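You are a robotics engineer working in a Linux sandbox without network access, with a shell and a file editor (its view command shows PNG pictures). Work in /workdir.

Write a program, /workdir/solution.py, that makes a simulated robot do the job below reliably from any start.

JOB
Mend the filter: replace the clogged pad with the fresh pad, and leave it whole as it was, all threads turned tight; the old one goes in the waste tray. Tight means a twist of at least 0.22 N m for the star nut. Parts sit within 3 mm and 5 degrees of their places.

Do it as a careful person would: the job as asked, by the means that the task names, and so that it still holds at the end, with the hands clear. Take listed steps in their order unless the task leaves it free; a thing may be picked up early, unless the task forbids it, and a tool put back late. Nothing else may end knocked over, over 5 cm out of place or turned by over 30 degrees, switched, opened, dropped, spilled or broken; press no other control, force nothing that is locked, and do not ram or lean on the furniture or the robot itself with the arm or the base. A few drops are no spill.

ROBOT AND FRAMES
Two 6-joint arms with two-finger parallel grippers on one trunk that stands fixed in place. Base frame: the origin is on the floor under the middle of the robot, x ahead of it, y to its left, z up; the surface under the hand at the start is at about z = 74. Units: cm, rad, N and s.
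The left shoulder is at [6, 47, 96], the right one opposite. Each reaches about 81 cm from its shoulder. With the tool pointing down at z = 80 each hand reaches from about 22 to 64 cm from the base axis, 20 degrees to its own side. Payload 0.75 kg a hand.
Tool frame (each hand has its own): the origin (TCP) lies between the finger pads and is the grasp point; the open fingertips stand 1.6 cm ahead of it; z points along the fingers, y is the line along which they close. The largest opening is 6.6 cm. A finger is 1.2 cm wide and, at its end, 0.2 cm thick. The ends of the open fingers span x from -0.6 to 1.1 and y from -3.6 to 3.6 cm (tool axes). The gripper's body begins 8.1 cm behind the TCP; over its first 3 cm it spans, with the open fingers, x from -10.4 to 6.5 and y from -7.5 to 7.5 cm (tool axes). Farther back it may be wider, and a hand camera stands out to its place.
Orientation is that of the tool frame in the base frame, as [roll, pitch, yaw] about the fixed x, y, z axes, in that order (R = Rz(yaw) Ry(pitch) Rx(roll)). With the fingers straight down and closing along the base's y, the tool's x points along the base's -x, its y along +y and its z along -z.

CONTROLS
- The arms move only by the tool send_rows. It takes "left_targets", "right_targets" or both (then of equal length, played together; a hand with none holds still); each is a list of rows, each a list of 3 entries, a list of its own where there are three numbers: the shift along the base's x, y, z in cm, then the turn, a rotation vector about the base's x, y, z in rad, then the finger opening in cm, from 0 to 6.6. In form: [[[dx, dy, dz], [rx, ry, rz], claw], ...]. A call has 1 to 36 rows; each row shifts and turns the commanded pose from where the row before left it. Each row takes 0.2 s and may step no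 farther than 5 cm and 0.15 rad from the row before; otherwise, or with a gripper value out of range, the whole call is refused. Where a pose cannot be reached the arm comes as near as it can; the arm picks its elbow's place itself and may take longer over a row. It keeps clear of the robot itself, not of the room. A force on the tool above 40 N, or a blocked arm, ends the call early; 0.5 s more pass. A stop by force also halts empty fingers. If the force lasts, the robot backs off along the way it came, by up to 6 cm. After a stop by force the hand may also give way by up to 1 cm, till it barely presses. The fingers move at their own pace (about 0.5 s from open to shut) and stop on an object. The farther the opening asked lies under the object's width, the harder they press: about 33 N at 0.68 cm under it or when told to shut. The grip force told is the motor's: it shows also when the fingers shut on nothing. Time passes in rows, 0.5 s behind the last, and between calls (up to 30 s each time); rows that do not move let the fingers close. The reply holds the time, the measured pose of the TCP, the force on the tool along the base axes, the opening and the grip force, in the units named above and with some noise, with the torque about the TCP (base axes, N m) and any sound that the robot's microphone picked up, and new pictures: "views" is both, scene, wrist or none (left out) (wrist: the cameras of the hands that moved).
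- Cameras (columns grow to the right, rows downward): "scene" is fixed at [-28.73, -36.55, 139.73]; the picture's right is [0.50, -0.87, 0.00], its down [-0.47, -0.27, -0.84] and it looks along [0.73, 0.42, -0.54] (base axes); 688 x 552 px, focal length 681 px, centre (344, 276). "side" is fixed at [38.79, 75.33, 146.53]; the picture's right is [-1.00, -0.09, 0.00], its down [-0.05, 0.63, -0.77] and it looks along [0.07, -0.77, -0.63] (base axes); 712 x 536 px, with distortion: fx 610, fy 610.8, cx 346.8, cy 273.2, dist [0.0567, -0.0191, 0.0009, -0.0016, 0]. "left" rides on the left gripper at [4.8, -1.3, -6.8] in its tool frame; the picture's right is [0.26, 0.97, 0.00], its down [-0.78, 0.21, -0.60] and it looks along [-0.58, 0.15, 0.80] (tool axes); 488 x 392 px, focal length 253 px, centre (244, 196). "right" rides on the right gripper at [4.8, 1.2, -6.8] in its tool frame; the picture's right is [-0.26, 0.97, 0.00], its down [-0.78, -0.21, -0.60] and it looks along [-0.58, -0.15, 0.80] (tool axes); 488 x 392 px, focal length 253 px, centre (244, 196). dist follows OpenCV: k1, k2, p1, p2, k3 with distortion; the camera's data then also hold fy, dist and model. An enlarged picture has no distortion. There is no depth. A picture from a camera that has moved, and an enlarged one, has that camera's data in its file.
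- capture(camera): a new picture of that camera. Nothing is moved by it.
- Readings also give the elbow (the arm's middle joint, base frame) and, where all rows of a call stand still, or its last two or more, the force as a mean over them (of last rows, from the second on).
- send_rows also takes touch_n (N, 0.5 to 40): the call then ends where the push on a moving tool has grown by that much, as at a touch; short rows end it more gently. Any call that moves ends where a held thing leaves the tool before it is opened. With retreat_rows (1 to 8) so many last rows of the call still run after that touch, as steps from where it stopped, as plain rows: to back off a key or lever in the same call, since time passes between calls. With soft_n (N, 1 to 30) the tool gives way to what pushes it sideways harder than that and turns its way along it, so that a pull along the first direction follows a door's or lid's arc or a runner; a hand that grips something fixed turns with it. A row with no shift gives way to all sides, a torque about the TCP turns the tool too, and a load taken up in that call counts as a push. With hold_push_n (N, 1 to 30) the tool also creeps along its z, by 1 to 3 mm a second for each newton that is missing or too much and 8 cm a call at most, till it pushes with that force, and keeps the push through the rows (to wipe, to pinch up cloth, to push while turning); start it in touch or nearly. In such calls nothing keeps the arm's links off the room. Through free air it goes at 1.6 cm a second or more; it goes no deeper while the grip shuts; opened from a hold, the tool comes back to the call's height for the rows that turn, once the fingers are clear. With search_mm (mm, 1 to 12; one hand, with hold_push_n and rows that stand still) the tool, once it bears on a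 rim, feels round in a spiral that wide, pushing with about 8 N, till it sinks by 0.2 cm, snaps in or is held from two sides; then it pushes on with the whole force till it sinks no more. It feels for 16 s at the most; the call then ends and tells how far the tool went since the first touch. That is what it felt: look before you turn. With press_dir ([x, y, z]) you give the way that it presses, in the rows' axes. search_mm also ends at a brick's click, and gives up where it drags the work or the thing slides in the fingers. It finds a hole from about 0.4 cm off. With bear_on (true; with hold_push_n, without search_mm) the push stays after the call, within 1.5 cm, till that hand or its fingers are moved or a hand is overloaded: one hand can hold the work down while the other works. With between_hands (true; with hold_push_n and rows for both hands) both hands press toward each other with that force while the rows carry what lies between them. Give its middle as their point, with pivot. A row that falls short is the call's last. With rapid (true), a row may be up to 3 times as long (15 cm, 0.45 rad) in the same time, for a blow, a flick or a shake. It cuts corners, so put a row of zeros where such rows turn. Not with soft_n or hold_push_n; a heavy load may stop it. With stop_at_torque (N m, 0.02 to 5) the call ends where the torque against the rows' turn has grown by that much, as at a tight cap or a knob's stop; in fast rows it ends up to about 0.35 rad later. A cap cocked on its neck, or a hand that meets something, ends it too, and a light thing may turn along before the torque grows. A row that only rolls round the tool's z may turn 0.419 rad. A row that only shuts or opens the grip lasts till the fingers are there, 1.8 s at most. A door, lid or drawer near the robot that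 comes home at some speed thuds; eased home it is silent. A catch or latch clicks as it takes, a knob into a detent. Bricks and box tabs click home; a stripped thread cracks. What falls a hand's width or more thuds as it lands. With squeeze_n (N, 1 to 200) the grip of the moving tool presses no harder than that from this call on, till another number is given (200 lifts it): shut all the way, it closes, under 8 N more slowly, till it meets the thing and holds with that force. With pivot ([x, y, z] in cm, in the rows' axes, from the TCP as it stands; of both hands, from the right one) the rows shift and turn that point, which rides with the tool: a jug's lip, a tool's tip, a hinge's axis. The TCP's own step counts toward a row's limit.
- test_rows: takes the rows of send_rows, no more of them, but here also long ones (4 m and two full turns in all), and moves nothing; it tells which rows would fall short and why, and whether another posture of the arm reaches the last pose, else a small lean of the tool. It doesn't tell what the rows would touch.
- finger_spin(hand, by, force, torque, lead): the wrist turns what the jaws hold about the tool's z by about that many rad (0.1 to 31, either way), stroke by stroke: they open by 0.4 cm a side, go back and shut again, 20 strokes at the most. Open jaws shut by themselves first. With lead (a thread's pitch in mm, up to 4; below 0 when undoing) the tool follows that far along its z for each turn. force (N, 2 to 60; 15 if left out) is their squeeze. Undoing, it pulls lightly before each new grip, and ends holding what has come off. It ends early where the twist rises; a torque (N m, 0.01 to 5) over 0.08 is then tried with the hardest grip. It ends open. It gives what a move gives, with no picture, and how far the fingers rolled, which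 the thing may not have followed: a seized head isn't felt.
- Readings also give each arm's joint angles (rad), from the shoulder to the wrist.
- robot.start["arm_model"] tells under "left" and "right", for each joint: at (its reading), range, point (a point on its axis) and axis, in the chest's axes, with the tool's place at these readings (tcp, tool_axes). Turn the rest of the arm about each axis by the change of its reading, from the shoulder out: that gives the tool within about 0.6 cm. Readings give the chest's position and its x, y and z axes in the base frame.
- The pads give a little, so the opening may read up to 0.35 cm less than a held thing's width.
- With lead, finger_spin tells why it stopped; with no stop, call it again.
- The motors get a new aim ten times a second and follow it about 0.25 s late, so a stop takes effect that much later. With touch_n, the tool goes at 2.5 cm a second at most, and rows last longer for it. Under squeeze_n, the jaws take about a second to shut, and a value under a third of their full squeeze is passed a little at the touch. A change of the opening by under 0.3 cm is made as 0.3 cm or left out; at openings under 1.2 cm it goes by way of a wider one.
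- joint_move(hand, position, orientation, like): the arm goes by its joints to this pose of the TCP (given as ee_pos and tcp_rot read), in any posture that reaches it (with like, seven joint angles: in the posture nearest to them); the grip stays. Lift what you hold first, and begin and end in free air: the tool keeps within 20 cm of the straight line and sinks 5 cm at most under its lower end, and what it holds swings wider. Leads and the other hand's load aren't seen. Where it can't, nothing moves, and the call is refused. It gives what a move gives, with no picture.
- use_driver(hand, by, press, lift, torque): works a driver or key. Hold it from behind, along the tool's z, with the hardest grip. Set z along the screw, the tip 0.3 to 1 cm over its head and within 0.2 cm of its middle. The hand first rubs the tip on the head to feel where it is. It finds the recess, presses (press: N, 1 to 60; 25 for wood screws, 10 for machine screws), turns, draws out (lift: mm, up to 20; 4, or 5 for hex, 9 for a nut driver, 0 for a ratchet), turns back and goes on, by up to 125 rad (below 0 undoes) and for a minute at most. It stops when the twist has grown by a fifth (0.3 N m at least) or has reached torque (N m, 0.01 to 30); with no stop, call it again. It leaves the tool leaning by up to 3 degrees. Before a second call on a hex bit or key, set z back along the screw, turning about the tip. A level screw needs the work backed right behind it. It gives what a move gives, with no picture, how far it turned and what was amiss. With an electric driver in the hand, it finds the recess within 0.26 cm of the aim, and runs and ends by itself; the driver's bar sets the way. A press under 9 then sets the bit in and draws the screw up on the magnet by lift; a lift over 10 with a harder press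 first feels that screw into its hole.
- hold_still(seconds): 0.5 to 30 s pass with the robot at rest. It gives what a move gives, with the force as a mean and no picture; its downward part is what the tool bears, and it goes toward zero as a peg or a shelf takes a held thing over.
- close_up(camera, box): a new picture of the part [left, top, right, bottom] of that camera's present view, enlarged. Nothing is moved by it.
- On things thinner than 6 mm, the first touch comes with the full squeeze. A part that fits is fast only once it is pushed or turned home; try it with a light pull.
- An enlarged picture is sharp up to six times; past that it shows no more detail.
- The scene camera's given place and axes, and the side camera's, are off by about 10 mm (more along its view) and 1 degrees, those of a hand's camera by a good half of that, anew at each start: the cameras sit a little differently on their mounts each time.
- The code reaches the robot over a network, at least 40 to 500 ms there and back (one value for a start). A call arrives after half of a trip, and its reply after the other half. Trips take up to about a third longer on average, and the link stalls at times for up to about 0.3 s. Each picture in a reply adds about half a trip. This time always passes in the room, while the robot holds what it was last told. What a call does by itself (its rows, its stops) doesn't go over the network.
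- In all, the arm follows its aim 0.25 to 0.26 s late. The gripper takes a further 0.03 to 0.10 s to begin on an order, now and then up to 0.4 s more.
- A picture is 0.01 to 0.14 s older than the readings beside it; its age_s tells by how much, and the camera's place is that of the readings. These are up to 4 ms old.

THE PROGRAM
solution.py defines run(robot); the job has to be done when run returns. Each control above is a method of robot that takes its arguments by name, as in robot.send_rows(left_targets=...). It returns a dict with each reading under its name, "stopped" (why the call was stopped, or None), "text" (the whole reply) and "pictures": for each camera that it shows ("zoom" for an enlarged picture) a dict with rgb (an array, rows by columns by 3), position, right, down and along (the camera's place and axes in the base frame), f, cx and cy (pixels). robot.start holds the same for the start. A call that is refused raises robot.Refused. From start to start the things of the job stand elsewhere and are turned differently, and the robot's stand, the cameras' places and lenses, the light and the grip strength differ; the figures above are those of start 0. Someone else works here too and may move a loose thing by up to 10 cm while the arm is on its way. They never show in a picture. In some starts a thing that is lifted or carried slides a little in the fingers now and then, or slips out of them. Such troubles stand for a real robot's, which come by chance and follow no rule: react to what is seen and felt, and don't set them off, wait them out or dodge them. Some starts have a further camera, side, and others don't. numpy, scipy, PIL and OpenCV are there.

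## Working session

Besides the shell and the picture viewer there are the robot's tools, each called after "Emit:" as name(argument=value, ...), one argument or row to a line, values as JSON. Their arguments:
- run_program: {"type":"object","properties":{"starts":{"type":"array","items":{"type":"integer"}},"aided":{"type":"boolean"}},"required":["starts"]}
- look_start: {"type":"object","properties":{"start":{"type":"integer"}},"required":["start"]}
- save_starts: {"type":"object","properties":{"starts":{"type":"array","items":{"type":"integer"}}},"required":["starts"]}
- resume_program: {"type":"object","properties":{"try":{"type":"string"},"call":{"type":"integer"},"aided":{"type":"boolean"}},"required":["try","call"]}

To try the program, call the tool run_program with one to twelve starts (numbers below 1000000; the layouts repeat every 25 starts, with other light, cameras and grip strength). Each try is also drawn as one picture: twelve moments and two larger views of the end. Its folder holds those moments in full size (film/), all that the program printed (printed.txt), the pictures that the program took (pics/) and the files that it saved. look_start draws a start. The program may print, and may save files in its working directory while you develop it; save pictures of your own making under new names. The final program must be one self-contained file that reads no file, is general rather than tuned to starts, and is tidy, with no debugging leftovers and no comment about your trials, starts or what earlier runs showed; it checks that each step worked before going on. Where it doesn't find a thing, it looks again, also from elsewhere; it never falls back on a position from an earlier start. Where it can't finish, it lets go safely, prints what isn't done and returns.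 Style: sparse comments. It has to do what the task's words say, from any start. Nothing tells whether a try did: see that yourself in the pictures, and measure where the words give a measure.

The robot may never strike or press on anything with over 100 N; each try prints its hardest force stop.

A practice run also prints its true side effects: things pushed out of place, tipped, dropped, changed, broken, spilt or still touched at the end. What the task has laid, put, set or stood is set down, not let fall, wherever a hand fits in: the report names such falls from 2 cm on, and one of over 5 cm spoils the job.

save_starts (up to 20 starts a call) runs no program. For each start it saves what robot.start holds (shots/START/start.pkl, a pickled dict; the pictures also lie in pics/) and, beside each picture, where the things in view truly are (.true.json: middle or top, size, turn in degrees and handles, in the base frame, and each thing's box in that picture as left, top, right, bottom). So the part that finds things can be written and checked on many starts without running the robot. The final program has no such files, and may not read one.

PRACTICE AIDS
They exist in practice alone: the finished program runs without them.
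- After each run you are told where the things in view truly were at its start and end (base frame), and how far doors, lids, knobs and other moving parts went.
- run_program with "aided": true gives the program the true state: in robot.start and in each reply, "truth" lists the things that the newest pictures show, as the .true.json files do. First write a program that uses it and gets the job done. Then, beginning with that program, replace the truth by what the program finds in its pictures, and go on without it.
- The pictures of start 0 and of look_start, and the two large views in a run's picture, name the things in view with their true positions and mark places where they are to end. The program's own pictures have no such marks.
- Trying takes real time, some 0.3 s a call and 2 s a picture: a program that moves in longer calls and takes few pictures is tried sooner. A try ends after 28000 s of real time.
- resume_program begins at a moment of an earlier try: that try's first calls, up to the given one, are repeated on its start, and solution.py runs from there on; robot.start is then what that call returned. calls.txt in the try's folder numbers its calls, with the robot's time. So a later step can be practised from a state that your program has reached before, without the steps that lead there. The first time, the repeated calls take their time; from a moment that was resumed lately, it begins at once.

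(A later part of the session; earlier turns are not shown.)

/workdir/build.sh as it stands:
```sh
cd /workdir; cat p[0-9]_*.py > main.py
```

```bash
cd /workdir && sed -n 300,600p p5_job.py
```

```text
        arm.load, arm.held = part, inv(arm.tool) @ part.pose
        arm.relax()

    def lift(self, arm):
        part = arm.load
        if part in self.stack:
            arm.rise(self.foot.pose[2, 3] + STUD_TOP + 1.5 - part.pose[2, 3], 1.0)
            self.unstack(part)
        else:
            under = STAND[1, 0] + 2.5 - apply(part.pose, corners(part.solid))[:, 0].min()
            if under > 0:
                arm.move(shift(z=0.8) @ arm.tool, shift(under, 0, 0.8) @ arm.tool, speed=1.0)
            arm.rise(2.0, 1.0)
        self.sight_load(arm)

    def pick(self, arm, part, place, into=None):
        """Picks a part up in the way that suits a place, and returns the pose it is to have there."""
        self.locate(arm, part)
        _, grip, place = self.best_grip(arm, part, place, into)
        self.reach_round(arm, part, grip, part.size[2] + 0.4)
        self.grasp(arm, part)
        self.lift(arm)
        return place

    def release(self, arm):
        part, arm.load = arm.load, None
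        part.pose = levelled(arm.tool @ arm.held)
        arm.relax()
        arm.fingers(NUT_CLAW if part.round else OPEN)

    def put(self, arm, place, into=None):
        def goal():
            T = arm.leaned(place @ inv(arm.held))
            return shift(z=place[2, 3] - apply(T @ arm.held, corners(arm.load.solid))[:, 2].min()) @ T

        arm.travel(shift(z=4.0) @ goal())
        view = self.sight_load(arm)
        if into:
            found = fit(view, into.shape, into.pose, (0.5, 0.5, 2, 0.4, 0.4, 0.2))
            if found.share > 0.1 and found.quality < FAIR_FIT - 0.15:
                raise self.lose(into)
        arm.settle(shift(z=4.0) @ goal(), 0.3, 1.0, 1.0, 3)
        arm.move(shift(z=-0.3) @ goal(), speed=0.8)
        if arm.miss(goal())[0][2] < -0.7:
            raise Mishap(f'something lies in the way of the {arm.load.name}')
        self.release(arm)
        arm.rise(4.0)

    def put_aside(self, arm):
        _, spot = self.free_spot(arm.load, [(arm, 0)])
        self.put(arm, min((spot @ R for R in arm.load.turns()), key=lambda T: abs(arm.twist(T @ inv(arm.held)))))

    def set_aside(self, part):
        if part in self.stack:
            part.pose = self.foot.pose @ part.seat
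        arm, strains = self.taker_of(part)
        self.put(arm, self.pick(arm, part, self.free_spot(part, [(arm, strains)])[1]))

    def taker_of(self, part):
        """The arm that picks the part up most easily, and the strain of each grip."""
        arms = [self.main] if part in self.stack else self.arms
        return min(((arm, self.taking(arm, part).min(1)) for arm in arms),
                   key=lambda leg: leg[1].min() - (leg[0] is self.main))

    def arm_for(self, part, place, into, arms):
        """The one of these arms that takes the part to a place; None if it first had to be laid down on the way."""
        direct = {arm: self.best_grip(arm, part, place, into)[0] for arm in arms
                  if arm is self.main or part not in self.stack}
        arm = min(direct, key=direct.get)
        if direct[arm] < 4:
            return arm
        first = self.taker_of(part)
        last = min(((other, self.giving(other, part, place, into).min(1)) for other in arms), key=lambda leg: leg[1].min())
        strain, spot = self.free_spot(part, [first, last])
        if direct[arm] < strain + 3:
            return arm
        self.put(first[0], self.pick(first[0], part, spot))

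    def thread(self, arm):
        """Slides the load down over its stud or studs."""
        part = arm.load

        def goals(height):
            return [self.foot.pose @ shift(part.seat[0, 3], 0, height) @ R @ inv(arm.held) for R in part.turns()]

        def goal(height):
            return min(goals(height), key=lambda T: abs(wrap(yaw_of(T) - yaw_of(arm.tool))))

        arm.travel(min(goals(STUD_TOP + 1.4), key=lambda T: abs(arm.twist(T)) + 2 * max(arm.stretch(T) - EASY_REACH, 0)))
        for dx, dy in ((0, 0), (0, 0), (0, 0), (0.15, 0), (-0.15, 0), (0, 0.15), (0, -0.15), (0, 0)):
            self.sight_load(arm)
            aside = shift(dx, dy)
            arm.move(aside @ goal(STUD_TOP + 0.6), speed=0.4)
            arm.settle(aside @ goal(STUD_TOP + 0.45), 0.08, 0.3, 0.3, 5)
            e = arm.miss(goal(STUD_TOP))[0]  #DBG
            arm.move(aside @ goal(STUD_TOP - 0.7), speed=0.4)
            print('   try', e, arm.miss(goal(STUD_TOP))[0], arm.reply[arm.hand + '_contact_force'], self.robot.off(part.name))  #DBG
            if arm.miss(goal(STUD_TOP))[0][2] > 0.3:
                break
            arm.move(goal(STUD_TOP + 1.2))
        else:
            raise Mishap(f'the {part.name} does not go on')
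        seat = part.seat[2, 3] + (THREAD if part.round else 0)
        arm.move(goal(seat - 0.3), speed=0.8)
        print('   seat', arm.miss(goal(seat))[0], arm.reply[arm.hand + '_contact_force'], self.robot.off(part.name))  #DBG
        if arm.miss(goal(seat))[0][2] < -0.6:
            raise Mishap(f'the {part.name} sticks on its way down')
        self.restack(self.stack + [part])
        self.release(arm)

    def slide_filter(self, way):
        """Draws the whole filter along the table by its stack of plates."""
        arm = self.main
        self.locate(arm, self.foot)
        grip = min((R @ shift(z=6.1) @ DOWN @ shift(-FINGER_X, 0, -TIP) for R in self.foot.turns()),
                   key=lambda G: abs(arm.twist(self.foot.pose @ G)))
        self.reach_round(arm, self.foot, grip, 4.2)
        arm.fingers(0)
        if arm.gap < 5.3:
            raise Mishap('the fingers did not close on the filter')
        held, bias = inv(arm.tool) @ self.foot.pose, arm.bias
        goal = shift(*way) @ arm.tool
        arm.move(goal, speed=0.4)
        arm.settle(goal, 0.5, 0.6, 0.6, 3)
        arm.bias, self.foot.pose = bias, levelled(arm.tool @ held)
        arm.relax()
        arm.fingers(OPEN)
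        arm.rise(7.0)

    # -- nuts

    def go_to_nut(self, nut, twist):
        arm = self.main
        self.locate(arm, nut)
        nut.pose = shift(z=THREAD / 2) @ nut.pose
        self.reach_round(arm, nut, inv(nut.pose) @ arm.over(apply(nut.pose, (0, 0, 2.5)), twist), 2.9)

    def regrip(self, nut, twist):
        """Closes the fingers on a nut on its stud, with the wrist at this angle."""
        arm = self.main
        arm.roll(twist - arm.twist(arm.tool))
        self.sight(arm.look(), nut, (0.5, 0.5, 7, 0.2, 0.2, 0.15))
        arm.settle(arm.over(apply(nut.pose, (0, 0, 2.5)), twist), 0.16, 0.35, 0.35, 4)
        self.grasp(arm, nut)

    def unscrew(self, nut):
        arm = self.main
        self.go_to_nut(nut, SWING)
        for stroke in range(1, 20):
            self.regrip(nut, SWING)
            arm.roll(-2 * SWING, LEAD)
            nut.pose = levelled(arm.tool @ arm.held)
            if stroke * LEAD >= THREAD:
                before = arm.tool
                arm.rise(0.6)
                if arm.tool[2, 3] > before[2, 3] + 0.3:
                    return self.lift(arm)
            self.release(arm)
        raise Trouble('a star nut does not come off')

    def screw_down(self, nut):
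        arm = self.main
        if apart(arm.tool, self.foot.pose @ nut.seat) > 1 or arm.tool[2, 3] > nut.pose[2, 3] + 3.2:
            self.go_to_nut(nut, -SWING)
        for stroke in range(1, 20):
            self.regrip(nut, -SWING)
            through = arm.roll(2 * SWING, -LEAD - 0.3, 0.4 if stroke < 6 else 0.1, stop_at_torque=0.2)
            print('   stroke', stroke, '%.2f' % (nut.pose[2, 3] - self.foot.pose[2, 3]), arm.reply['stopped'], '%.2f' % arm.twist(arm.tool), arm.reply[arm.hand + '_ft_torque'][2], self.robot.off('star nut'))  #DBG
            if not through:
                for _ in range(8):
                    arm.roll(0.03, 0, 0.1)
                    print('     ', round(arm.twist(arm.tool), 3), arm.reply[arm.hand + '_ft_torque'][2], [x[2] for x in self.robot.truth('star', 'filter f')])  #DBG
                    if abs(arm.reply[arm.hand + '_ft_torque'][2]) > 0.55:
                        break
            self.release(arm)
            if not through:
                self.tight.append(nut)
                return arm.rise(4.0)
        raise Trouble('a star nut does not get tight')

    # -- steps

    def in_tray(self, part):
        return bool((np.abs(apply(inv(self.tray.pose) @ part.pose, corners(part.solid))) < (9, 5.5, 2.8)).all())

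    def astray(self):
        """The loose parts that lie on something else than the table."""
        loose = [part for part in [self.clogged] * (not self.discarded) + self.wanted if part not in self.stack]
        return [part for part in loose if part.pose[2, 3] > TABLE + 0.8]

    def take_off(self, part):
        if part.round:
            self.unscrew(part)
            self.put_aside(self.main)
        elif part is self.clogged:
            self.discard()
        else:
            self.set_aside(part)

    def discard(self):
        pad, floor = self.clogged, shift(z=0.4)
        if pad in self.stack:
            pad.pose = self.foot.pose @ pad.seat
        arm = self.arm_for(pad, self.tray.pose @ floor, self.tray, self.arms)
        if arm:
            self.locate(arm, pad) if not arm.calibrated else None
            self.locate(arm, self.tray)
            self.put(arm, self.pick(arm, pad, self.tray.pose @ floor, self.tray), self.tray)
            self.locate(arm, self.tray)
            self.locate(arm, pad)
            self.discarded = self.in_tray(pad)

    def put_on(self, part):
        if self.arm_for(part, self.foot.pose @ part.seat, self.foot, [self.main]):
            self.sight_studs()
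            self.pick(self.main, part, self.foot.pose @ part.seat, self.foot)
            self.thread(self.main)
            if not part.round:
                self.main.rise(self.foot.pose[2, 3] + STUD_TOP + 3.5 - self.main.tool[2, 3])

    def step(self):
        """Does the next thing that the job needs; returns False when nothing is left."""
        slack = [nut for nut in self.nuts if nut in self.stack and nut not in self.tight]
        if self.lost:
            self.find(self.lost[0])
            self.lost.pop(0)
        elif self.main is None:
            self.main = min(self.arms, key=self.nut_stretch)
            self.locate(self.main, self.foot)
        elif self.slid is None:
            excess = self.nut_stretch(self.main) - EASY_REACH
            way = heading(self.main.bearing(self.foot.pose)) * (excess + 0.3) * (excess > 0.6)
            if way.any():
                self.slide_filter(way)
            self.slid = way
        elif self.astray():
            self.set_aside(max(self.astray(), key=lambda part: part.pose[2, 3]))
        elif self.stack != self.wanted[:len(self.stack)]:
            self.take_off(self.stack[-1])
        elif not self.discarded:
            self.discard()
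        elif slack:
            self.screw_down(slack[0])
        elif len(self.stack) < len(self.wanted):
            self.put_on(self.wanted[len(self.stack)])
        elif norm(self.slid) > 1.5:
            self.slide_filter(-self.slid)
            self.slid = np.zeros(2)
        else:
            self.use(None)
            return False
        return True

    def recover(self):
        """Empties the hands and lifts them clear."""
        for arm in self.arms:
            part = arm.load
            if part and arm.holds(part) and part not in self.stack:
                arm.rise(2.0)
                self.put_aside(arm)
            elif part:
                slipped = not arm.holds(part)
                self.release(arm)
                if slipped:
                    self.lose(part)
            elif arm.claw == 0:
                arm.fingers(min(max(arm.gap + 1.7, NUT_CLAW), OPEN))
            if arm.tool[2, 3] < CRUISE - 1:
                arm.rise(CRUISE - arm.tool[2, 3])
            arm.reset_command()

    def work(self):
        upset, mishaps = False, 0
        for _ in range(80):
            try:
                if upset:
                    self.recover()
                upset = False
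                if not self.step():
                    return
            except Mishap as mishap:
                upset, mishaps = True, mishaps + 1
                if mishaps > 8:
                    raise Trouble(str(mishap))
                print(f'Trying again: {mishap}.')
        raise Trouble('it makes no headway')
```

```bash
cd /workdir && sh build.sh && cat dev.py && python3 -c "import main; print('ok')"
```

```text
import pickle,numpy as np,cv2,time
np.set_printoptions(precision=2,suppress=True,linewidth=200)
class Proxy:
    def __init__(s,r): s.r=r;s.start=r.start;s.Refused=r.Refused;s.log=[]
    def __getattr__(s,n):
        def f(**k):
            rep=getattr(s.r,n)(**k);s.log.append((n,k,rep));return rep
        return f
    def dump(s): pickle.dump((s.start,s.log),open('log.pkl','wb'))
    def truth(s,*names):
        t=s.capture(camera='scene').get('truth',[])
        return [(x['name'][:6],x.get('centre'),x['yaw'],x.get('tilt')) for x in t if x['name'].startswith(names)]
    def off(s,name):
        t=s.capture(camera='scene').get('truth',[]);f=[x for x in t if x['name']=='filter foot'];p=[x for x in t if x['name']==name]
        if not f or not p:return None
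        f=f[0];p=max(p,key=lambda x:x['centre'][2]);c=np.array(f['centre'][:2])
        if name=='star nut':
            h=4.8*np.array([np.cos(np.radians(f['yaw'])),np.sin(np.radians(f['yaw']))]);c=min((c+h,c-h),key=lambda c:np.linalg.norm(c-p['centre'][:2]))
        return (c-p['centre'][:2]).round(2),(f['yaw']-p['yaw']+90)%180-90,p['foot_top_z'][0]
def draw(v,shape,T,k=2,img=None,col=(0,255,255)):
    from main import apply,inv
    if img is None:
        img=cv2.resize(v.rgb[...,::-1],None,fx=k,fy=k,interpolation=cv2.INTER_CUBIC)
        m=cv2.resize(v.clear,None,fx=k,fy=k,interpolation=cv2.INTER_NEAREST)==0;img[m,0]=img[m,0]//2+60
    P,_=shape.seen_from(apply(inv(T),v.camera[:3,3]))
    for u in v.pixels(apply(T,P)):
        if np.abs(u).max()<5000: cv2.circle(img,tuple(((u+.5)*k-.5).round().astype(int)),2,col,-1)
    return img
ok
```

Emit:
run_program(
  starts=[1,2,4,5,6,9,10,14,16,19,23,24],
  aided=true,
)

```text
start 1: the program ran to its end; ended at 1008 s after 644 calls; force stops 0; side effects: none; picture: runs/016_start1/film.png
truly, at the start (base frame, cm): filter foot middle [47.8, 15.2, 79.7], turned -138.0 degrees; fresh pad middle [47.3, -3.9, 74.4], turned -5.0 degrees; collector plate middle [47.8, 15.2, 79.1], turned -138.0 degrees; feed plate middle [47.8, 15.2, 80.5], turned -138.0 degrees; coarse pad middle [47.8, 15.2, 81.6], turned -138.0 degrees; head plate middle [47.8, 15.2, 83.9], turned -138.0 degrees; star nut middle [51.4, 18.4, 84.6], turned -138.0 degrees; star nut middle [44.2, 12.0, 84.6], turned -138.0 degrees; clogged pad middle [47.8, 15.2, 77.9], turned -138.0 degrees; scrap top [36.4, -15.8, 74.4], turned -1.0 degrees; waste tray middle [36.4, -15.8, 75.4], turned -1.0 degrees
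truly, at the end (base frame, cm): filter foot middle [47.5, 16.2, 79.7], turned -132.0 degrees; fresh pad middle [47.6, 16.2, 77.9], turned 48.0 degrees; collector plate middle [47.6, 16.2, 79.1], turned -132.0 degrees; feed plate middle [47.6, 16.2, 80.5], turned -132.0 degrees; coarse pad middle [47.5, 16.2, 81.6], turned -132.0 degrees; head plate middle [47.3, 16.2, 83.9], turned -132.0 degrees; star nut middle [50.7, 19.8, 84.6], turned -147.0 degrees; star nut middle [33.0, 20.3, 75.8], turned 61.0 degrees; clogged pad middle [36.7, -15.7, 74.8], turned -1.0 degrees; scrap top [36.4, -15.8, 74.4], turned -1.0 degrees; waste tray middle [36.4, -15.8, 75.4], turned -1.0 degrees
collector plate slipped out of the fingers. | fingers did not close on the star nut. | star nut is not where it should be. | Traceback (most recent call last): | main.Trouble: the star nut is nowhere to be seen

start 2: the program ran to its end; ended at 1320 s after 838 calls; force stops 2, the hardest at 40 N; side effects: sf frame is still touched; picture: runs/016_start2/film.png
truly, at the start (base frame, cm): filter foot middle [46.4, 10.3, 79.7], turned -78.0 degrees; fresh pad middle [21.8, -4.8, 74.4], turned 153.0 degrees; collector plate middle [46.4, 10.3, 79.1], turned -78.0 degrees; feed plate middle [46.4, 10.3, 80.5], turned -78.0 degrees; coarse pad middle [46.4, 10.3, 81.6], turned -78.0 degrees; head plate middle [46.4, 10.3, 83.9], turned -78.0 degrees; star nut middle [45.4, 15.0, 84.6], turned -78.0 degrees; star nut middle [47.5, 5.7, 84.6], turned -78.0 degrees; clogged pad middle [46.4, 10.3, 77.9], turned -78.0 degrees; scrap top [47.1, -17.2, 74.4], turned 92.0 degrees; waste tray middle [47.1, -17.2, 75.4], turned 92.0 degrees; filter leaflet middle [74.3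, 18.1, 87.3], turned -102.0 degrees
truly, at the end (base frame, cm): filter foot middle [45.4, 11.1, 79.7], turned -77.0 degrees; fresh pad middle [45.5, 11.1, 77.9], turned -77.0 degrees; collector plate middle [45.5, 11.1, 79.1], turned -77.0 degrees; feed plate middle [45.5, 11.1, 80.5], turned -77.0 degrees; coarse pad middle [45.5, 11.1, 81.6], turned -77.0 degrees; head plate middle [45.4, 11.1, 83.9], turned -77.0 degrees; star nut middle [44.4, 15.8, 84.6], turned 164.0 degrees; star nut middle [46.5, 6.5, 84.6], turned -11.0 degrees; clogged pad middle [47.2, -17.4, 74.8], turned -87.0 degrees; scrap top [47.3, -17.2, 74.4], turned 93.0 degrees; filter leaflet middle [74.3, 18.1, 87.3], turned -102.0 degrees; waste tray middle [47.3, -17.2, 75.4], turned 93.0 degrees
way down. | head plate sticks on its way down. | fingers did not get round the star nut. | fingers did not get round the filter. | left arm was stopped. | Traceback (most recent call last): | During handling of the above exception, another exception oc | Traceback (most recent call last): | main.Trouble: the left arm was stopped

start 4: the program ran to its end; ended at 1310 s after 728 calls; force stops 0; side effects: none; picture: runs/016_start4/film.png
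truly, at the start (base frame, cm): filter foot middle [38.3, 6.8, 79.7], turned -97.0 degrees; fresh pad middle [30.0, -21.7, 74.4], turned -72.0 degrees; collector plate middle [38.3, 6.8, 79.1], turned -97.0 degrees; feed plate middle [38.3, 6.8, 80.5], turned -97.0 degrees; coarse pad middle [38.3, 6.8, 81.6], turned -97.0 degrees; head plate middle [38.3, 6.8, 83.9], turned -97.0 degrees; star nut middle [38.9, 11.6, 84.6], turned -97.0 degrees; star nut middle [37.7, 2.1, 84.6], turned -97.0 degrees; clogged pad middle [38.3, 6.8, 77.9], turned -97.0 degrees; scrap top [52.0, -20.0, 74.4], turned -90.0 degrees; waste tray middle [52.0, -20.0, 75.4], turned -90.0 degrees; filter leaflet middle [71.9, 17.0, 87.3], turned -89.0 degrees
truly, at the end (base frame, cm): filter foot middle [38.1, 6.9, 79.7], turned -98.0 degrees; fresh pad middle [38.2, 6.8, 77.9], turned 83.0 degrees; collector plate middle [38.2, 6.8, 79.1], turned -98.0 degrees; feed plate middle [38.1, 6.8, 80.5], turned -98.0 degrees; coarse pad middle [38.1, 6.8, 81.6], turned -97.0 degrees; head plate middle [38.0, 6.8, 83.9], turned -98.0 degrees; star nut middle [38.8, 11.6, 84.6], turned 73.0 degrees; star nut middle [37.5, 2.1, 84.6], turned 12.0 degrees; clogged pad middle [51.8, -20.3, 74.8], turned 90.0 degrees; scrap top [52.0, -20.0, 74.4], turned -90.0 degrees; waste tray middle [52.0, -20.0, 75.4], turned -90.0 degrees
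collector plate is not where it should be. | fingers did not get round the star nut.

start 5: the program ran to its end; ended at 1041 s after 678 calls; force stops 0; side effects: none; picture: runs/016_start5/film.png
truly, at the start (base frame, cm): filter foot middle [40.8, 18.2, 79.7], turned -66.0 degrees; fresh pad middle [34.2, -15.3, 74.4], turned 161.0 degrees; collector plate middle [40.8, 18.2, 79.1], turned -66.0 degrees; feed plate middle [40.8, 18.2, 80.5], turned -66.0 degrees; coarse pad middle [40.8, 18.2, 81.6], turned -66.0 degrees; head plate middle [40.8, 18.2, 83.9], turned -66.0 degrees; star nut middle [38.8, 22.6, 84.6], turned -66.0 degrees; star nut middle [42.8, 13.8, 84.6], turned -66.0 degrees; clogged pad middle [40.8, 18.2, 77.9], turned -66.0 degrees; scrap top [52.0, -15.0, 74.4], turned -90.0 degrees; waste tray middle [52.0, -15.0, 75.4], turned -90.0 degrees; filter leaflet middle [71.1, 20.8, 87.3], turned -96.0 degrees
truly, at the end (base frame, cm): filter foot middle [40.8, 18.2, 79.7], turned -66.0 degrees; fresh pad middle [40.7, 18.3, 77.9], turned -66.0 degrees; collector plate middle [40.8, 18.3, 79.1], turned -66.0 degrees; feed plate middle [40.8, 18.2, 80.5], turned -66.0 degrees; coarse pad middle [40.8, 18.1, 81.6], turned -66.0 degrees; head plate middle [40.8, 18.2, 83.9], turned -66.0 degrees; star nut middle [38.8, 22.6, 84.6], turned 25.0 degrees; star nut middle [42.7, 13.8, 84.6], turned 8.0 degrees; clogged pad middle [51.9, -14.8, 74.8], turned -90.0 degrees; scrap top [52.0, -15.0, 74.4], turned -90.0 degrees; waste tray middle [52.0, -15.0, 75.4], turned -90.0 degrees

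start 6: the program ran to its end; ended at 1281 s after 834 calls; force stops 0; side effects: none; picture: runs/016_start6/film.png
truly, at the start (base frame, cm): filter foot middle [49.6, 16.3, 79.7], turned -110.0 degrees; fresh pad middle [33.2, -18.0, 74.4], turned 10.0 degrees; collector plate middle [49.6, 16.3, 79.1], turned -110.0 degrees; feed plate middle [49.6, 16.3, 80.5], turned -110.0 degrees; coarse pad middle [49.6, 16.3, 81.6], turned -110.0 degrees; head plate middle [49.6, 16.3, 83.9], turned -110.0 degrees; star nut middle [51.2, 20.9, 84.6], turned -110.0 degrees; star nut middle [48.0, 11.8, 84.6], turned -110.0 degrees; clogged pad middle [49.6, 16.3, 77.9], turned -110.0 degrees; scrap top [57.0, -20.0, 74.4], turned -90.0 degrees; waste tray middle [57.0, -20.0, 75.4], turned -90.0 degrees
truly, at the end (base frame, cm): filter foot middle [49.6, 16.3, 79.7], turned -110.0 degrees; fresh pad middle [49.6, 16.4, 77.9], turned 70.0 degrees; collector plate middle [49.6, 16.5, 79.1], turned -110.0 degrees; feed plate middle [49.5, 16.5, 80.5], turned -110.0 degrees; coarse pad middle [49.7, 16.3, 81.6], turned -110.0 degrees; head plate middle [49.5, 16.5, 83.9], turned -110.0 degrees; star nut middle [51.2, 20.9, 84.6], turned 114.0 degrees; star nut middle [48.0, 11.8, 84.6], turned 17.0 degrees; clogged pad middle [57.1, -20.1, 74.8], turned -91.0 degrees; scrap top [57.2, -19.9, 74.4], turned -90.0 degrees; waste tray middle [57.2, -19.9, 75.4], turned -90.0 degrees
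feed plate slipped out of the fingers. | star nut does not go on.

start 9: the program ran to its end; ended at 606 s after 356 calls; force stops 0; side effects: none; picture: runs/016_start9/film.png
truly, at the start (base frame, cm): filter foot middle [36.6, 5.8, 79.7], turned -148.0 degrees; fresh pad middle [23.3, -21.5, 74.4], turned -113.0 degrees; collector plate middle [36.6, 5.8, 79.1], turned -148.0 degrees; feed plate middle [36.6, 5.8, 80.5], turned -148.0 degrees; coarse pad middle [36.6, 5.8, 81.6], turned -148.0 degrees; head plate middle [36.6, 5.8, 83.9], turned -148.0 degrees; star nut middle [40.6, 8.3, 84.6], turned -148.0 degrees; star nut middle [32.5, 3.3, 84.6], turned -148.0 degrees; clogged pad middle [36.6, 5.8, 77.9], turned -148.0 degrees; scrap top [52.0, -20.0, 74.4], turned -90.0 degrees; waste tray middle [52.0, -20.0, 75.4], turned -90.0 degrees
truly, at the end (base frame, cm): filter foot middle [36.6, 5.9, 79.7], turned -148.0 degrees; fresh pad middle [23.3, -21.5, 74.4], turned -113.0 degrees; collector plate middle [37.4, 46.0, 74.7], turned -179.0 degrees; feed plate middle [39.1, 36.3, 74.7], turned -179.0 degrees; coarse pad middle [27.5, 32.0, 74.4], turned 92.0 degrees; head plate middle [41.0, 26.5, 75.8], turned -179.0 degrees; star nut middle [49.0, 16.4, 75.1], turned 31.0 degrees; star nut middle [29.3, 20.5, 75.1], turned 31.0 degrees; clogged pad middle [51.8, -20.1, 74.8], turned 90.0 degrees; scrap top [52.0, -20.0, 74.4], turned -90.0 degrees; waste tray middle [52.0, -20.0, 75.4], turned -90.0 degrees
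 was stopped. | right arm was stopped. | right arm was stopped. | right arm was stopped. | right arm was stopped. | right arm was stopped. | right arm was stopped. | right arm was stopped. | During handling of the above exception, another exception oc | Traceback (most recent call last): | main.Trouble: the right arm was stopped

start 10: the program ran to its end; ended at 1628 s after 821 calls; force stops 6, the hardest at 40 N; side effects: sf frame is still touched; picture: runs/016_start10/film.png
truly, at the start (base frame, cm): filter foot middle [45.2, 2.1, 79.7], turned -107.0 degrees; fresh pad middle [39.1, -22.6, 74.4], turned 155.0 degrees; collector plate middle [45.2, 2.1, 79.1], turned -107.0 degrees; feed plate middle [45.2, 2.1, 80.5], turned -107.0 degrees; coarse pad middle [45.2, 2.1, 81.6], turned -107.0 degrees; head plate middle [45.2, 2.1, 83.9], turned -107.0 degrees; star nut middle [46.6, 6.7, 84.6], turned -107.0 degrees; star nut middle [43.8, -2.5, 84.6], turned -107.0 degrees; clogged pad middle [45.2, 2.1, 77.9], turned -107.0 degrees; scrap top [57.0, -25.0, 74.4], turned -90.0 degrees
truly, at the end (base frame, cm): filter foot middle [43.5, 3.8, 79.7], turned -100.0 degrees; fresh pad middle [43.6, 3.9, 77.9], turned -101.0 degrees; collector plate middle [43.7, 3.8, 79.1], turned -100.0 degrees; feed plate middle [43.6, 3.9, 80.5], turned -100.0 degrees; coarse pad middle [43.6, 3.9, 81.6], turned -101.0 degrees; head plate middle [43.5, 3.9, 83.9], turned -100.0 degrees; star nut middle [44.4, 8.6, 84.6], turned 52.0 degrees; star nut middle [42.7, -0.9, 84.6], turned -52.0 degrees; clogged pad middle [56.8, -25.1, 74.8], turned -91.0 degrees; scrap top [56.7, -25.0, 74.4], turned -90.0 degrees; waste tray middle [56.7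, -25.0, 75.4], turned -90.0 degrees; filter leaflet middle [87.2, 15.2, 87.3], turned -77.0 degrees
rs did not get round the filter. | left arm was stopped. | left arm was stopped. | left arm was stopped. | left arm was stopped. | left arm was stopped. | Traceback (most recent call last): | During handling of the above exception, another exception oc | Traceback (most recent call last): | main.Trouble: the left arm was stopped

start 14: the program ran to its end; ended at 1613 s after 849 calls; force stops 7, the hardest at 40 N; side effects: sf frame is still touched; picture: runs/016_start14/film.png
truly, at the start (base frame, cm): filter foot middle [37.6, -0.8, 79.7], turned -97.0 degrees; fresh pad middle [54.5, -9.3, 74.4], turned -101.0 degrees; collector plate middle [37.6, -0.8, 79.1], turned -97.0 degrees; feed plate middle [37.6, -0.8, 80.5], turned -97.0 degrees; coarse pad middle [37.6, -0.8, 81.6], turned -97.0 degrees; head plate middle [37.6, -0.8, 83.9], turned -97.0 degrees; star nut middle [38.1, 4.0, 84.6], turned -97.0 degrees; star nut middle [37.0, -5.5, 84.6], turned -97.0 degrees; clogged pad middle [37.6, -0.8, 77.9], turned -97.0 degrees; scrap top [52.0, -30.0, 74.4], turned -90.0 degrees; waste tray middle [52.0, -30.0, 75.4], turned -90.0 degrees
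truly, at the end (base frame, cm): filter foot middle [35.8, -3.3, 79.7], turned -98.0 degrees; fresh pad middle [35.7, -3.4, 77.9], turned -98.0 degrees; collector plate middle [35.7, -3.4, 79.1], turned -98.0 degrees; feed plate middle [35.7, -3.3, 80.5], turned -97.0 degrees; coarse pad middle [35.7, -3.3, 81.6], turned -97.0 degrees; head plate middle [35.7, -3.3, 83.9], turned -98.0 degrees; star nut middle [36.4, 1.5, 84.6], turned 8.0 degrees; star nut middle [35.1, -8.0, 84.6], turned -31.0 degrees; clogged pad middle [52.2, -30.0, 74.8], turned -90.0 degrees; scrap top [52.0, -30.0, 74.4], turned -90.0 degrees; waste tray middle [52.0, -30.0, 75.4], turned -90.0 degrees; filter leaflet middle [78.0, 7.8, 87.3], turned -108.0 degrees
. | right arm was stopped. | right arm was stopped. | right arm was stopped. | right arm was stopped. | right arm was stopped. | right arm was stopped. | Traceback (most recent call last): | During handling of the above exception, another exception oc | Traceback (most recent call last): | main.Trouble: the right arm was stopped

start 16: the program ran to its end; ended at 522 s after 295 calls; force stops 0; side effects: sf clogged is still touched; picture: runs/016_start16/film.png
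truly, at the start (base frame, cm): filter foot middle [54.9, 25.9, 79.7], turned -56.0 degrees; fresh pad middle [36.4, -2.5, 74.4], turned -56.0 degrees; collector plate middle [54.9, 25.9, 79.1], turned -56.0 degrees; feed plate middle [54.9, 25.9, 80.5], turned -56.0 degrees; coarse pad middle [54.9, 25.9, 81.6], turned -56.0 degrees; head plate middle [54.9, 25.9, 83.9], turned -56.0 degrees; star nut middle [52.2, 29.8, 84.6], turned -56.0 degrees; star nut middle [57.6, 21.9, 84.6], turned -56.0 degrees; clogged pad middle [54.9, 25.9, 77.9], turned -56.0 degrees; scrap top [52.0, -2.8, 74.4], turned -98.0 degrees; waste tray middle [52.0, -2.8, 75.4], turned -98.0 degrees
truly, at the end (base frame, cm): filter foot middle [54.9, 25.9, 79.7], turned -56.0 degrees; fresh pad middle [36.4, -2.5, 74.4], turned -56.0 degrees; collector plate middle [49.7, 55.0, 74.7], turned -1.0 degrees; feed plate middle [33.3, 16.9, 74.7], turned -91.0 degrees; coarse pad middle [37.6, 33.0, 74.4], turned -91.0 degrees; head plate middle [49.7, 45.0, 75.8], turned -1.0 degrees; star nut middle [43.1, 21.0, 75.1], turned 89.0 degrees; star nut middle [47.2, 12.6, 75.1], turned 88.0 degrees; clogged pad middle [34.8, 47.2, 80.8], turned 0.0 degrees; scrap top [52.0, -2.8, 74.4], turned -98.0 degrees
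left arm was stopped. | left arm was stopped. | left arm was stopped. | left arm was stopped. | left arm was stopped. | left arm was stopped. | left arm was stopped. | left arm was stopped. | During handling of the above exception, another exception oc | Traceback (most recent call last): | main.Trouble: the left arm was stopped

start 19: the program ran to its end; ended at 1140 s after 731 calls; force stops 0; side effects: none; picture: runs/016_start19/film.png
truly, at the start (base frame, cm): filter foot middle [52.7, 17.5, 79.7], turned -94.0 degrees; fresh pad middle [32.7, 7.5, 74.4], turned 75.0 degrees; collector plate middle [52.7, 17.5, 79.1], turned -94.0 degrees; feed plate middle [52.7, 17.5, 80.5], turned -94.0 degrees; coarse pad middle [52.7, 17.5, 81.6], turned -94.0 degrees; head plate middle [52.7, 17.5, 83.9], turned -94.0 degrees; star nut middle [53.0, 22.3, 84.6], turned -94.0 degrees; star nut middle [52.4, 12.7, 84.6], turned -94.0 degrees; clogged pad middle [52.7, 17.5, 77.9], turned -94.0 degrees; scrap top [57.0, -15.0, 74.4], turned -90.0 degrees; waste tray middle [57.0, -15.0, 75.4], turned -90.0 degrees
truly, at the end (base frame, cm): filter foot middle [52.5, 17.5, 79.7], turned -94.0 degrees; fresh pad middle [52.5, 17.5, 77.9], turned 86.0 degrees; collector plate middle [52.5, 17.6, 79.1], turned -94.0 degrees; feed plate middle [52.5, 17.6, 80.5], turned -94.0 degrees; coarse pad middle [52.6, 17.6, 81.6], turned -94.0 degrees; head plate middle [52.4, 17.6, 83.9], turned -94.0 degrees; star nut middle [52.8, 22.3, 84.6], turned 25.0 degrees; star nut middle [36.7, 16.7, 75.4], turned 141.0 degrees; clogged pad middle [57.1, -14.8, 74.8], turned 90.0 degrees; scrap top [57.0, -15.0, 74.4], turned -90.0 degrees; waste tray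 middle [57.0, -15.0, 75.4], turned -90.0 degrees
not where it should be. | star nut is not where it should be. | star nut is not where it should be. | star nut is not where it should be. | star nut is not where it should be. | During handling of the above exception, another exception oc | Traceback (most recent call last): | main.Trouble: the star nut is not where it should be

start 23: the program ran to its end; ended at 618 s after 344 calls; force stops 0; side effects: none; picture: runs/016_start23/film.png
truly, at the start (base frame, cm): filter foot middle [45.9, 26.0, 79.7], turned -24.0 degrees; fresh pad middle [41.6, 4.0, 74.4], turned -99.0 degrees; collector plate middle [45.9, 26.0, 79.1], turned -24.0 degrees; feed plate middle [45.9, 26.0, 80.5], turned -24.0 degrees; coarse pad middle [45.9, 26.0, 81.6], turned -24.0 degrees; head plate middle [45.9, 26.0, 83.9], turned -24.0 degrees; star nut middle [41.5, 28.0, 84.6], turned -24.0 degrees; star nut middle [50.3, 24.1, 84.6], turned -24.0 degrees; clogged pad middle [45.9, 26.0, 77.9], turned -24.0 degrees; scrap top [36.5, -12.7, 74.4], turned -179.0 degrees; waste tray middle [36.5, -12.7, 75.4], turned -179.0 degrees
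truly, at the end (base frame, cm): filter foot middle [46.0, 26.2, 79.7], turned -23.0 degrees; fresh pad middle [41.6, 4.0, 74.4], turned -99.0 degrees; collector plate middle [31.7, 52.6, 74.7], turned -2.0 degrees; feed plate middle [47.9, 51.1, 74.7], turned -1.0 degrees; coarse pad middle [31.7, 42.8, 74.4], turned -1.0 degrees; head plate middle [35.9, 22.4, 76.7], turned -23.0 degrees; star nut middle [51.9, 39.4, 75.1], turned 149.0 degrees; star nut middle [43.5, 41.2, 75.1], turned 147.0 degrees; clogged pad middle [46.0, 26.2, 77.9], turned -23.0 degrees; scrap top [36.5, -12.7, 74.4], turned -179.0 degrees; waste tray middle [36.5, -12.7, 75.4], turned -179.0 degrees
head plate slipped out of the fingers. | head plate is not where it should be. | clogged pad slipped out of the fingers. | Traceback (most recent call last): | main.Trouble: the filter is nowhere to be seen

start 24: the program ran to its end; ended at 613 s after 364 calls; force stops 0; side effects: none; picture: runs/016_start24/film.png
truly, at the start (base frame, cm): filter foot middle [37.2, 6.5, 79.7], turned -96.0 degrees; fresh pad middle [25.0, -16.5, 74.4], turned -79.0 degrees; collector plate middle [37.2, 6.5, 79.1], turned -96.0 degrees; feed plate middle [37.2, 6.5, 80.5], turned -96.0 degrees; coarse pad middle [37.2, 6.5, 81.6], turned -96.0 degrees; head plate middle [37.2, 6.5, 83.9], turned -96.0 degrees; star nut middle [37.6, 11.3, 84.6], turned -96.0 degrees; star nut middle [36.7, 1.7, 84.6], turned -96.0 degrees; clogged pad middle [37.2, 6.5, 77.9], turned -96.0 degrees; scrap top [52.0, -20.0, 74.4], turned -90.0 degrees; waste tray middle [52.0, -20.0, 75.4], turned -90.0 degrees
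truly, at the end (base frame, cm): filter foot middle [36.9, 6.5, 79.7], turned -97.0 degrees; fresh pad middle [25.0, -16.5, 74.4], turned -79.0 degrees; collector plate middle [36.3, 42.4, 74.7], turned -1.0 degrees; feed plate middle [50.3, 34.8, 74.7], turned -91.0 degrees; coarse pad middle [36.4, 32.2, 74.4], turned -1.0 degrees; head plate middle [48.6, 22.7, 75.8], turned -1.0 degrees; star nut middle [48.5, 13.1, 75.1], turned 30.0 degrees; star nut middle [36.6, 22.8, 75.1], turned 89.0 degrees; clogged pad middle [52.0, -20.3, 74.8], turned -90.0 degrees; scrap top [52.0, -20.0, 74.4], turned -90.0 degrees; waste tray middle [52.0, -20.0, 75.4], turned -90.0 degrees
d out of the fingers. | left arm was stopped. | left arm was stopped. | left arm was stopped. | left arm was stopped. | left arm was stopped. | left arm was stopped. | left arm was stopped. | During handling of the above exception, another exception oc | Traceback (most recent call last): | main.Trouble: the left arm was stopped
```

```bash
cd /workdir; grep -n -E "^(thread|screw_down|Trying)|   (try|seat|stroke|   )" runs/016_start5/trace.txt | cut -c1-220
```

```text
202:thread c330 left
204:   try [-0.06  0.01 -0.66] [-0.08  0.07  0.64] [2.1, 0.2, 3.0] (array([0., 0.]), 0.0, 84.7)
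205:   seat [-0.04  0.01 -0.08] [-0.4, 0.3, 9.9] (array([ 0.1, -0.1]), 0.0, 77.5)
215:thread c353 left
217:   try [-0.01  0.04 -0.17] [-0.06 -0.04  0.79] [1.9, 0.7, 2.3] (array([ 0. , -0.2]), 0.0, 84.7)
218:   seat [-0.07 -0.01 -0.05] [0.6, -0.1, 10.1] (array([ 0. , -0.1]), 0.0, 78.4)
228:thread c377 left
230:   try [-0.04 -0.06 -0.19] [-0.11  0.06  0.62] [0.4, 0.0, 2.4] (array([-0.1,  0. ]), 0.0, 84.7)
231:   seat [-0.05  0.04 -0.09] [1.3, 0.1, 8.3] (array([ 0. , -0.1]), 0.0, 79.8)
241:thread c403 left
243:   try [-0.07 -0.   -0.32] [0.02 0.02 0.79] [0.1, -0.6, 1.9] (array([ 0. , -0.1]), 0.0, 84.5)
244:   seat [-0.    0.05 -0.11] [0.4, 1.1, 11.4] (array([0., 0.]), 0.0, 81.2)
255:thread c428 left
257:   try [-0.04 -0.04 -0.2 ] [-0.02  0.02  0.9 ] [0.8, -0.4, 0.9] (array([ 0. , -0.1]), 0.0, 84.5)
258:   seat [-0.1   0.08 -0.05] [0.3, 0.2, 9.9] (array([0., 0.]), 0.0, 82.1)
280:thread c453 left
284:   try [ 0.01  0.   -0.32] [-0.14  0.1   0.52] [1.1, -2.6, 2.9] (array([ 0.05, -0.09]), 28.0, 85.0)
285:   seat [-0.21  0.15  0.07] [5.5, -4.7, 6.5] (array([-0.05,  0.01]), 28.0, 84.2)
286:screw_down c465 star nut
290:   stroke 1 10.35 None 2.68 0.07 (array([-0.05,  0.01]), -24.0, 84.1)
294:   stroke 2 10.28 None 2.70 0.08 (array([-0.05,  0.01]), -74.0, 84.0)
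298:   stroke 3 10.17 None 2.69 0.14 (array([-0.05,  0.01]), 54.0, 83.9)
302:   stroke 4 10.07 None 2.69 0.11 (array([-0.05,  0.01]), 3.0, 83.8)
306:   stroke 5 9.96 None 2.68 0.1 (array([-0.05,  0.01]), -49.0, 83.7)
310:   stroke 6 9.85 None 2.69 0.12 (array([-0.05,  0.01]), 81.0, 83.6)
314:   stroke 7 9.74 None 2.68 0.13 (array([-0.05,  0.01]), 27.0, 83.5)
318:   stroke 8 9.62 stopped in row 14 (left hand): the torque grew by the amount asked; the commanded pose is now the measured one -1.41 -0.32 (array([-0.05,  0.01]), -80.0, 83.5)
319:      -1.404 0.33 [-66.0, 92.0, 14.0]
320:      -1.382 0.39 [-66.0, 92.0, 12.0]
321:      -1.352 0.37 [-66.0, 92.0, 11.0]
322:      -1.321 0.45 [-66.0, 92.0, 9.0]
323:      -1.293 0.37 [-66.0, 92.0, 8.0]
324:      -1.262 0.44 [-66.0, 92.0, 8.0]
325:      -1.232 0.33 [-66.0, 92.0, 8.0]
326:      -1.197 0.19 [-66.0, 92.0, 8.0]
340:thread c567 left
344:   try [ 0.05 -0.05 -0.62] [0.07 0.14 0.35] [1.9, -1.2, 2.8] (array([ 0.05, -0.11]), 41.0, 85.1)
345:   seat [ 0.05  0.16 -0.05] [2.1, -1.6, 2.9] (array([ 0.05, -0.01]), 41.0, 84.3)
346:screw_down c579 star nut
350:   stroke 1 10.35 None 2.67 0.17 (array([ 0.05, -0.01]), -12.0, 84.1)
354:   stroke 2 10.24 None 2.67 0.15 (array([ 0.05, -0.01]), -66.0, 84.0)
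358:   stroke 3 10.16 None 2.68 0.14 (array([ 0.05, -0.01]), 63.0, 83.9)
362:   stroke 4 10.01 None 2.68 0.13 (array([ 0.05, -0.01]), 14.0, 83.8)
366:   stroke 5 9.94 None 2.67 0.14 (array([ 0.05, -0.01]), -39.0, 83.7)
370:   stroke 6 9.81 None 2.68 0.16 (array([ 0.05, -0.01]), 86.0, 83.6)
374:   stroke 7 9.71 None 2.68 0.13 (array([ 0.05, -0.01]), 35.0, 83.5)
378:   stroke 8 9.60 stopped in row 8 (left hand): the torque grew by the amount asked; the commanded pose is now the measured one -2.00 -0.27 (array([ 0.05, -0.01]), 77.0, 83.5)
379:      -2.0 0.31 [-66.0, 37.0, 8.0]
380:      -1.972 0.41 [-66.0, 35.0, 8.0]
381:      -1.944 0.44 [-66.0, 34.0, 8.0]
382:      -1.91 0.49 [-66.0, 32.0, 8.0]
383:      -1.885 0.54 [-66.0, 31.0, 8.0]
384:      -1.854 0.52 [-66.0, 29.0, 8.0]
385:      -1.824 0.54 [-66.0, 27.0, 8.0]
386:      -1.798 0.6 [-66.0, 25.0, 8.0]
```

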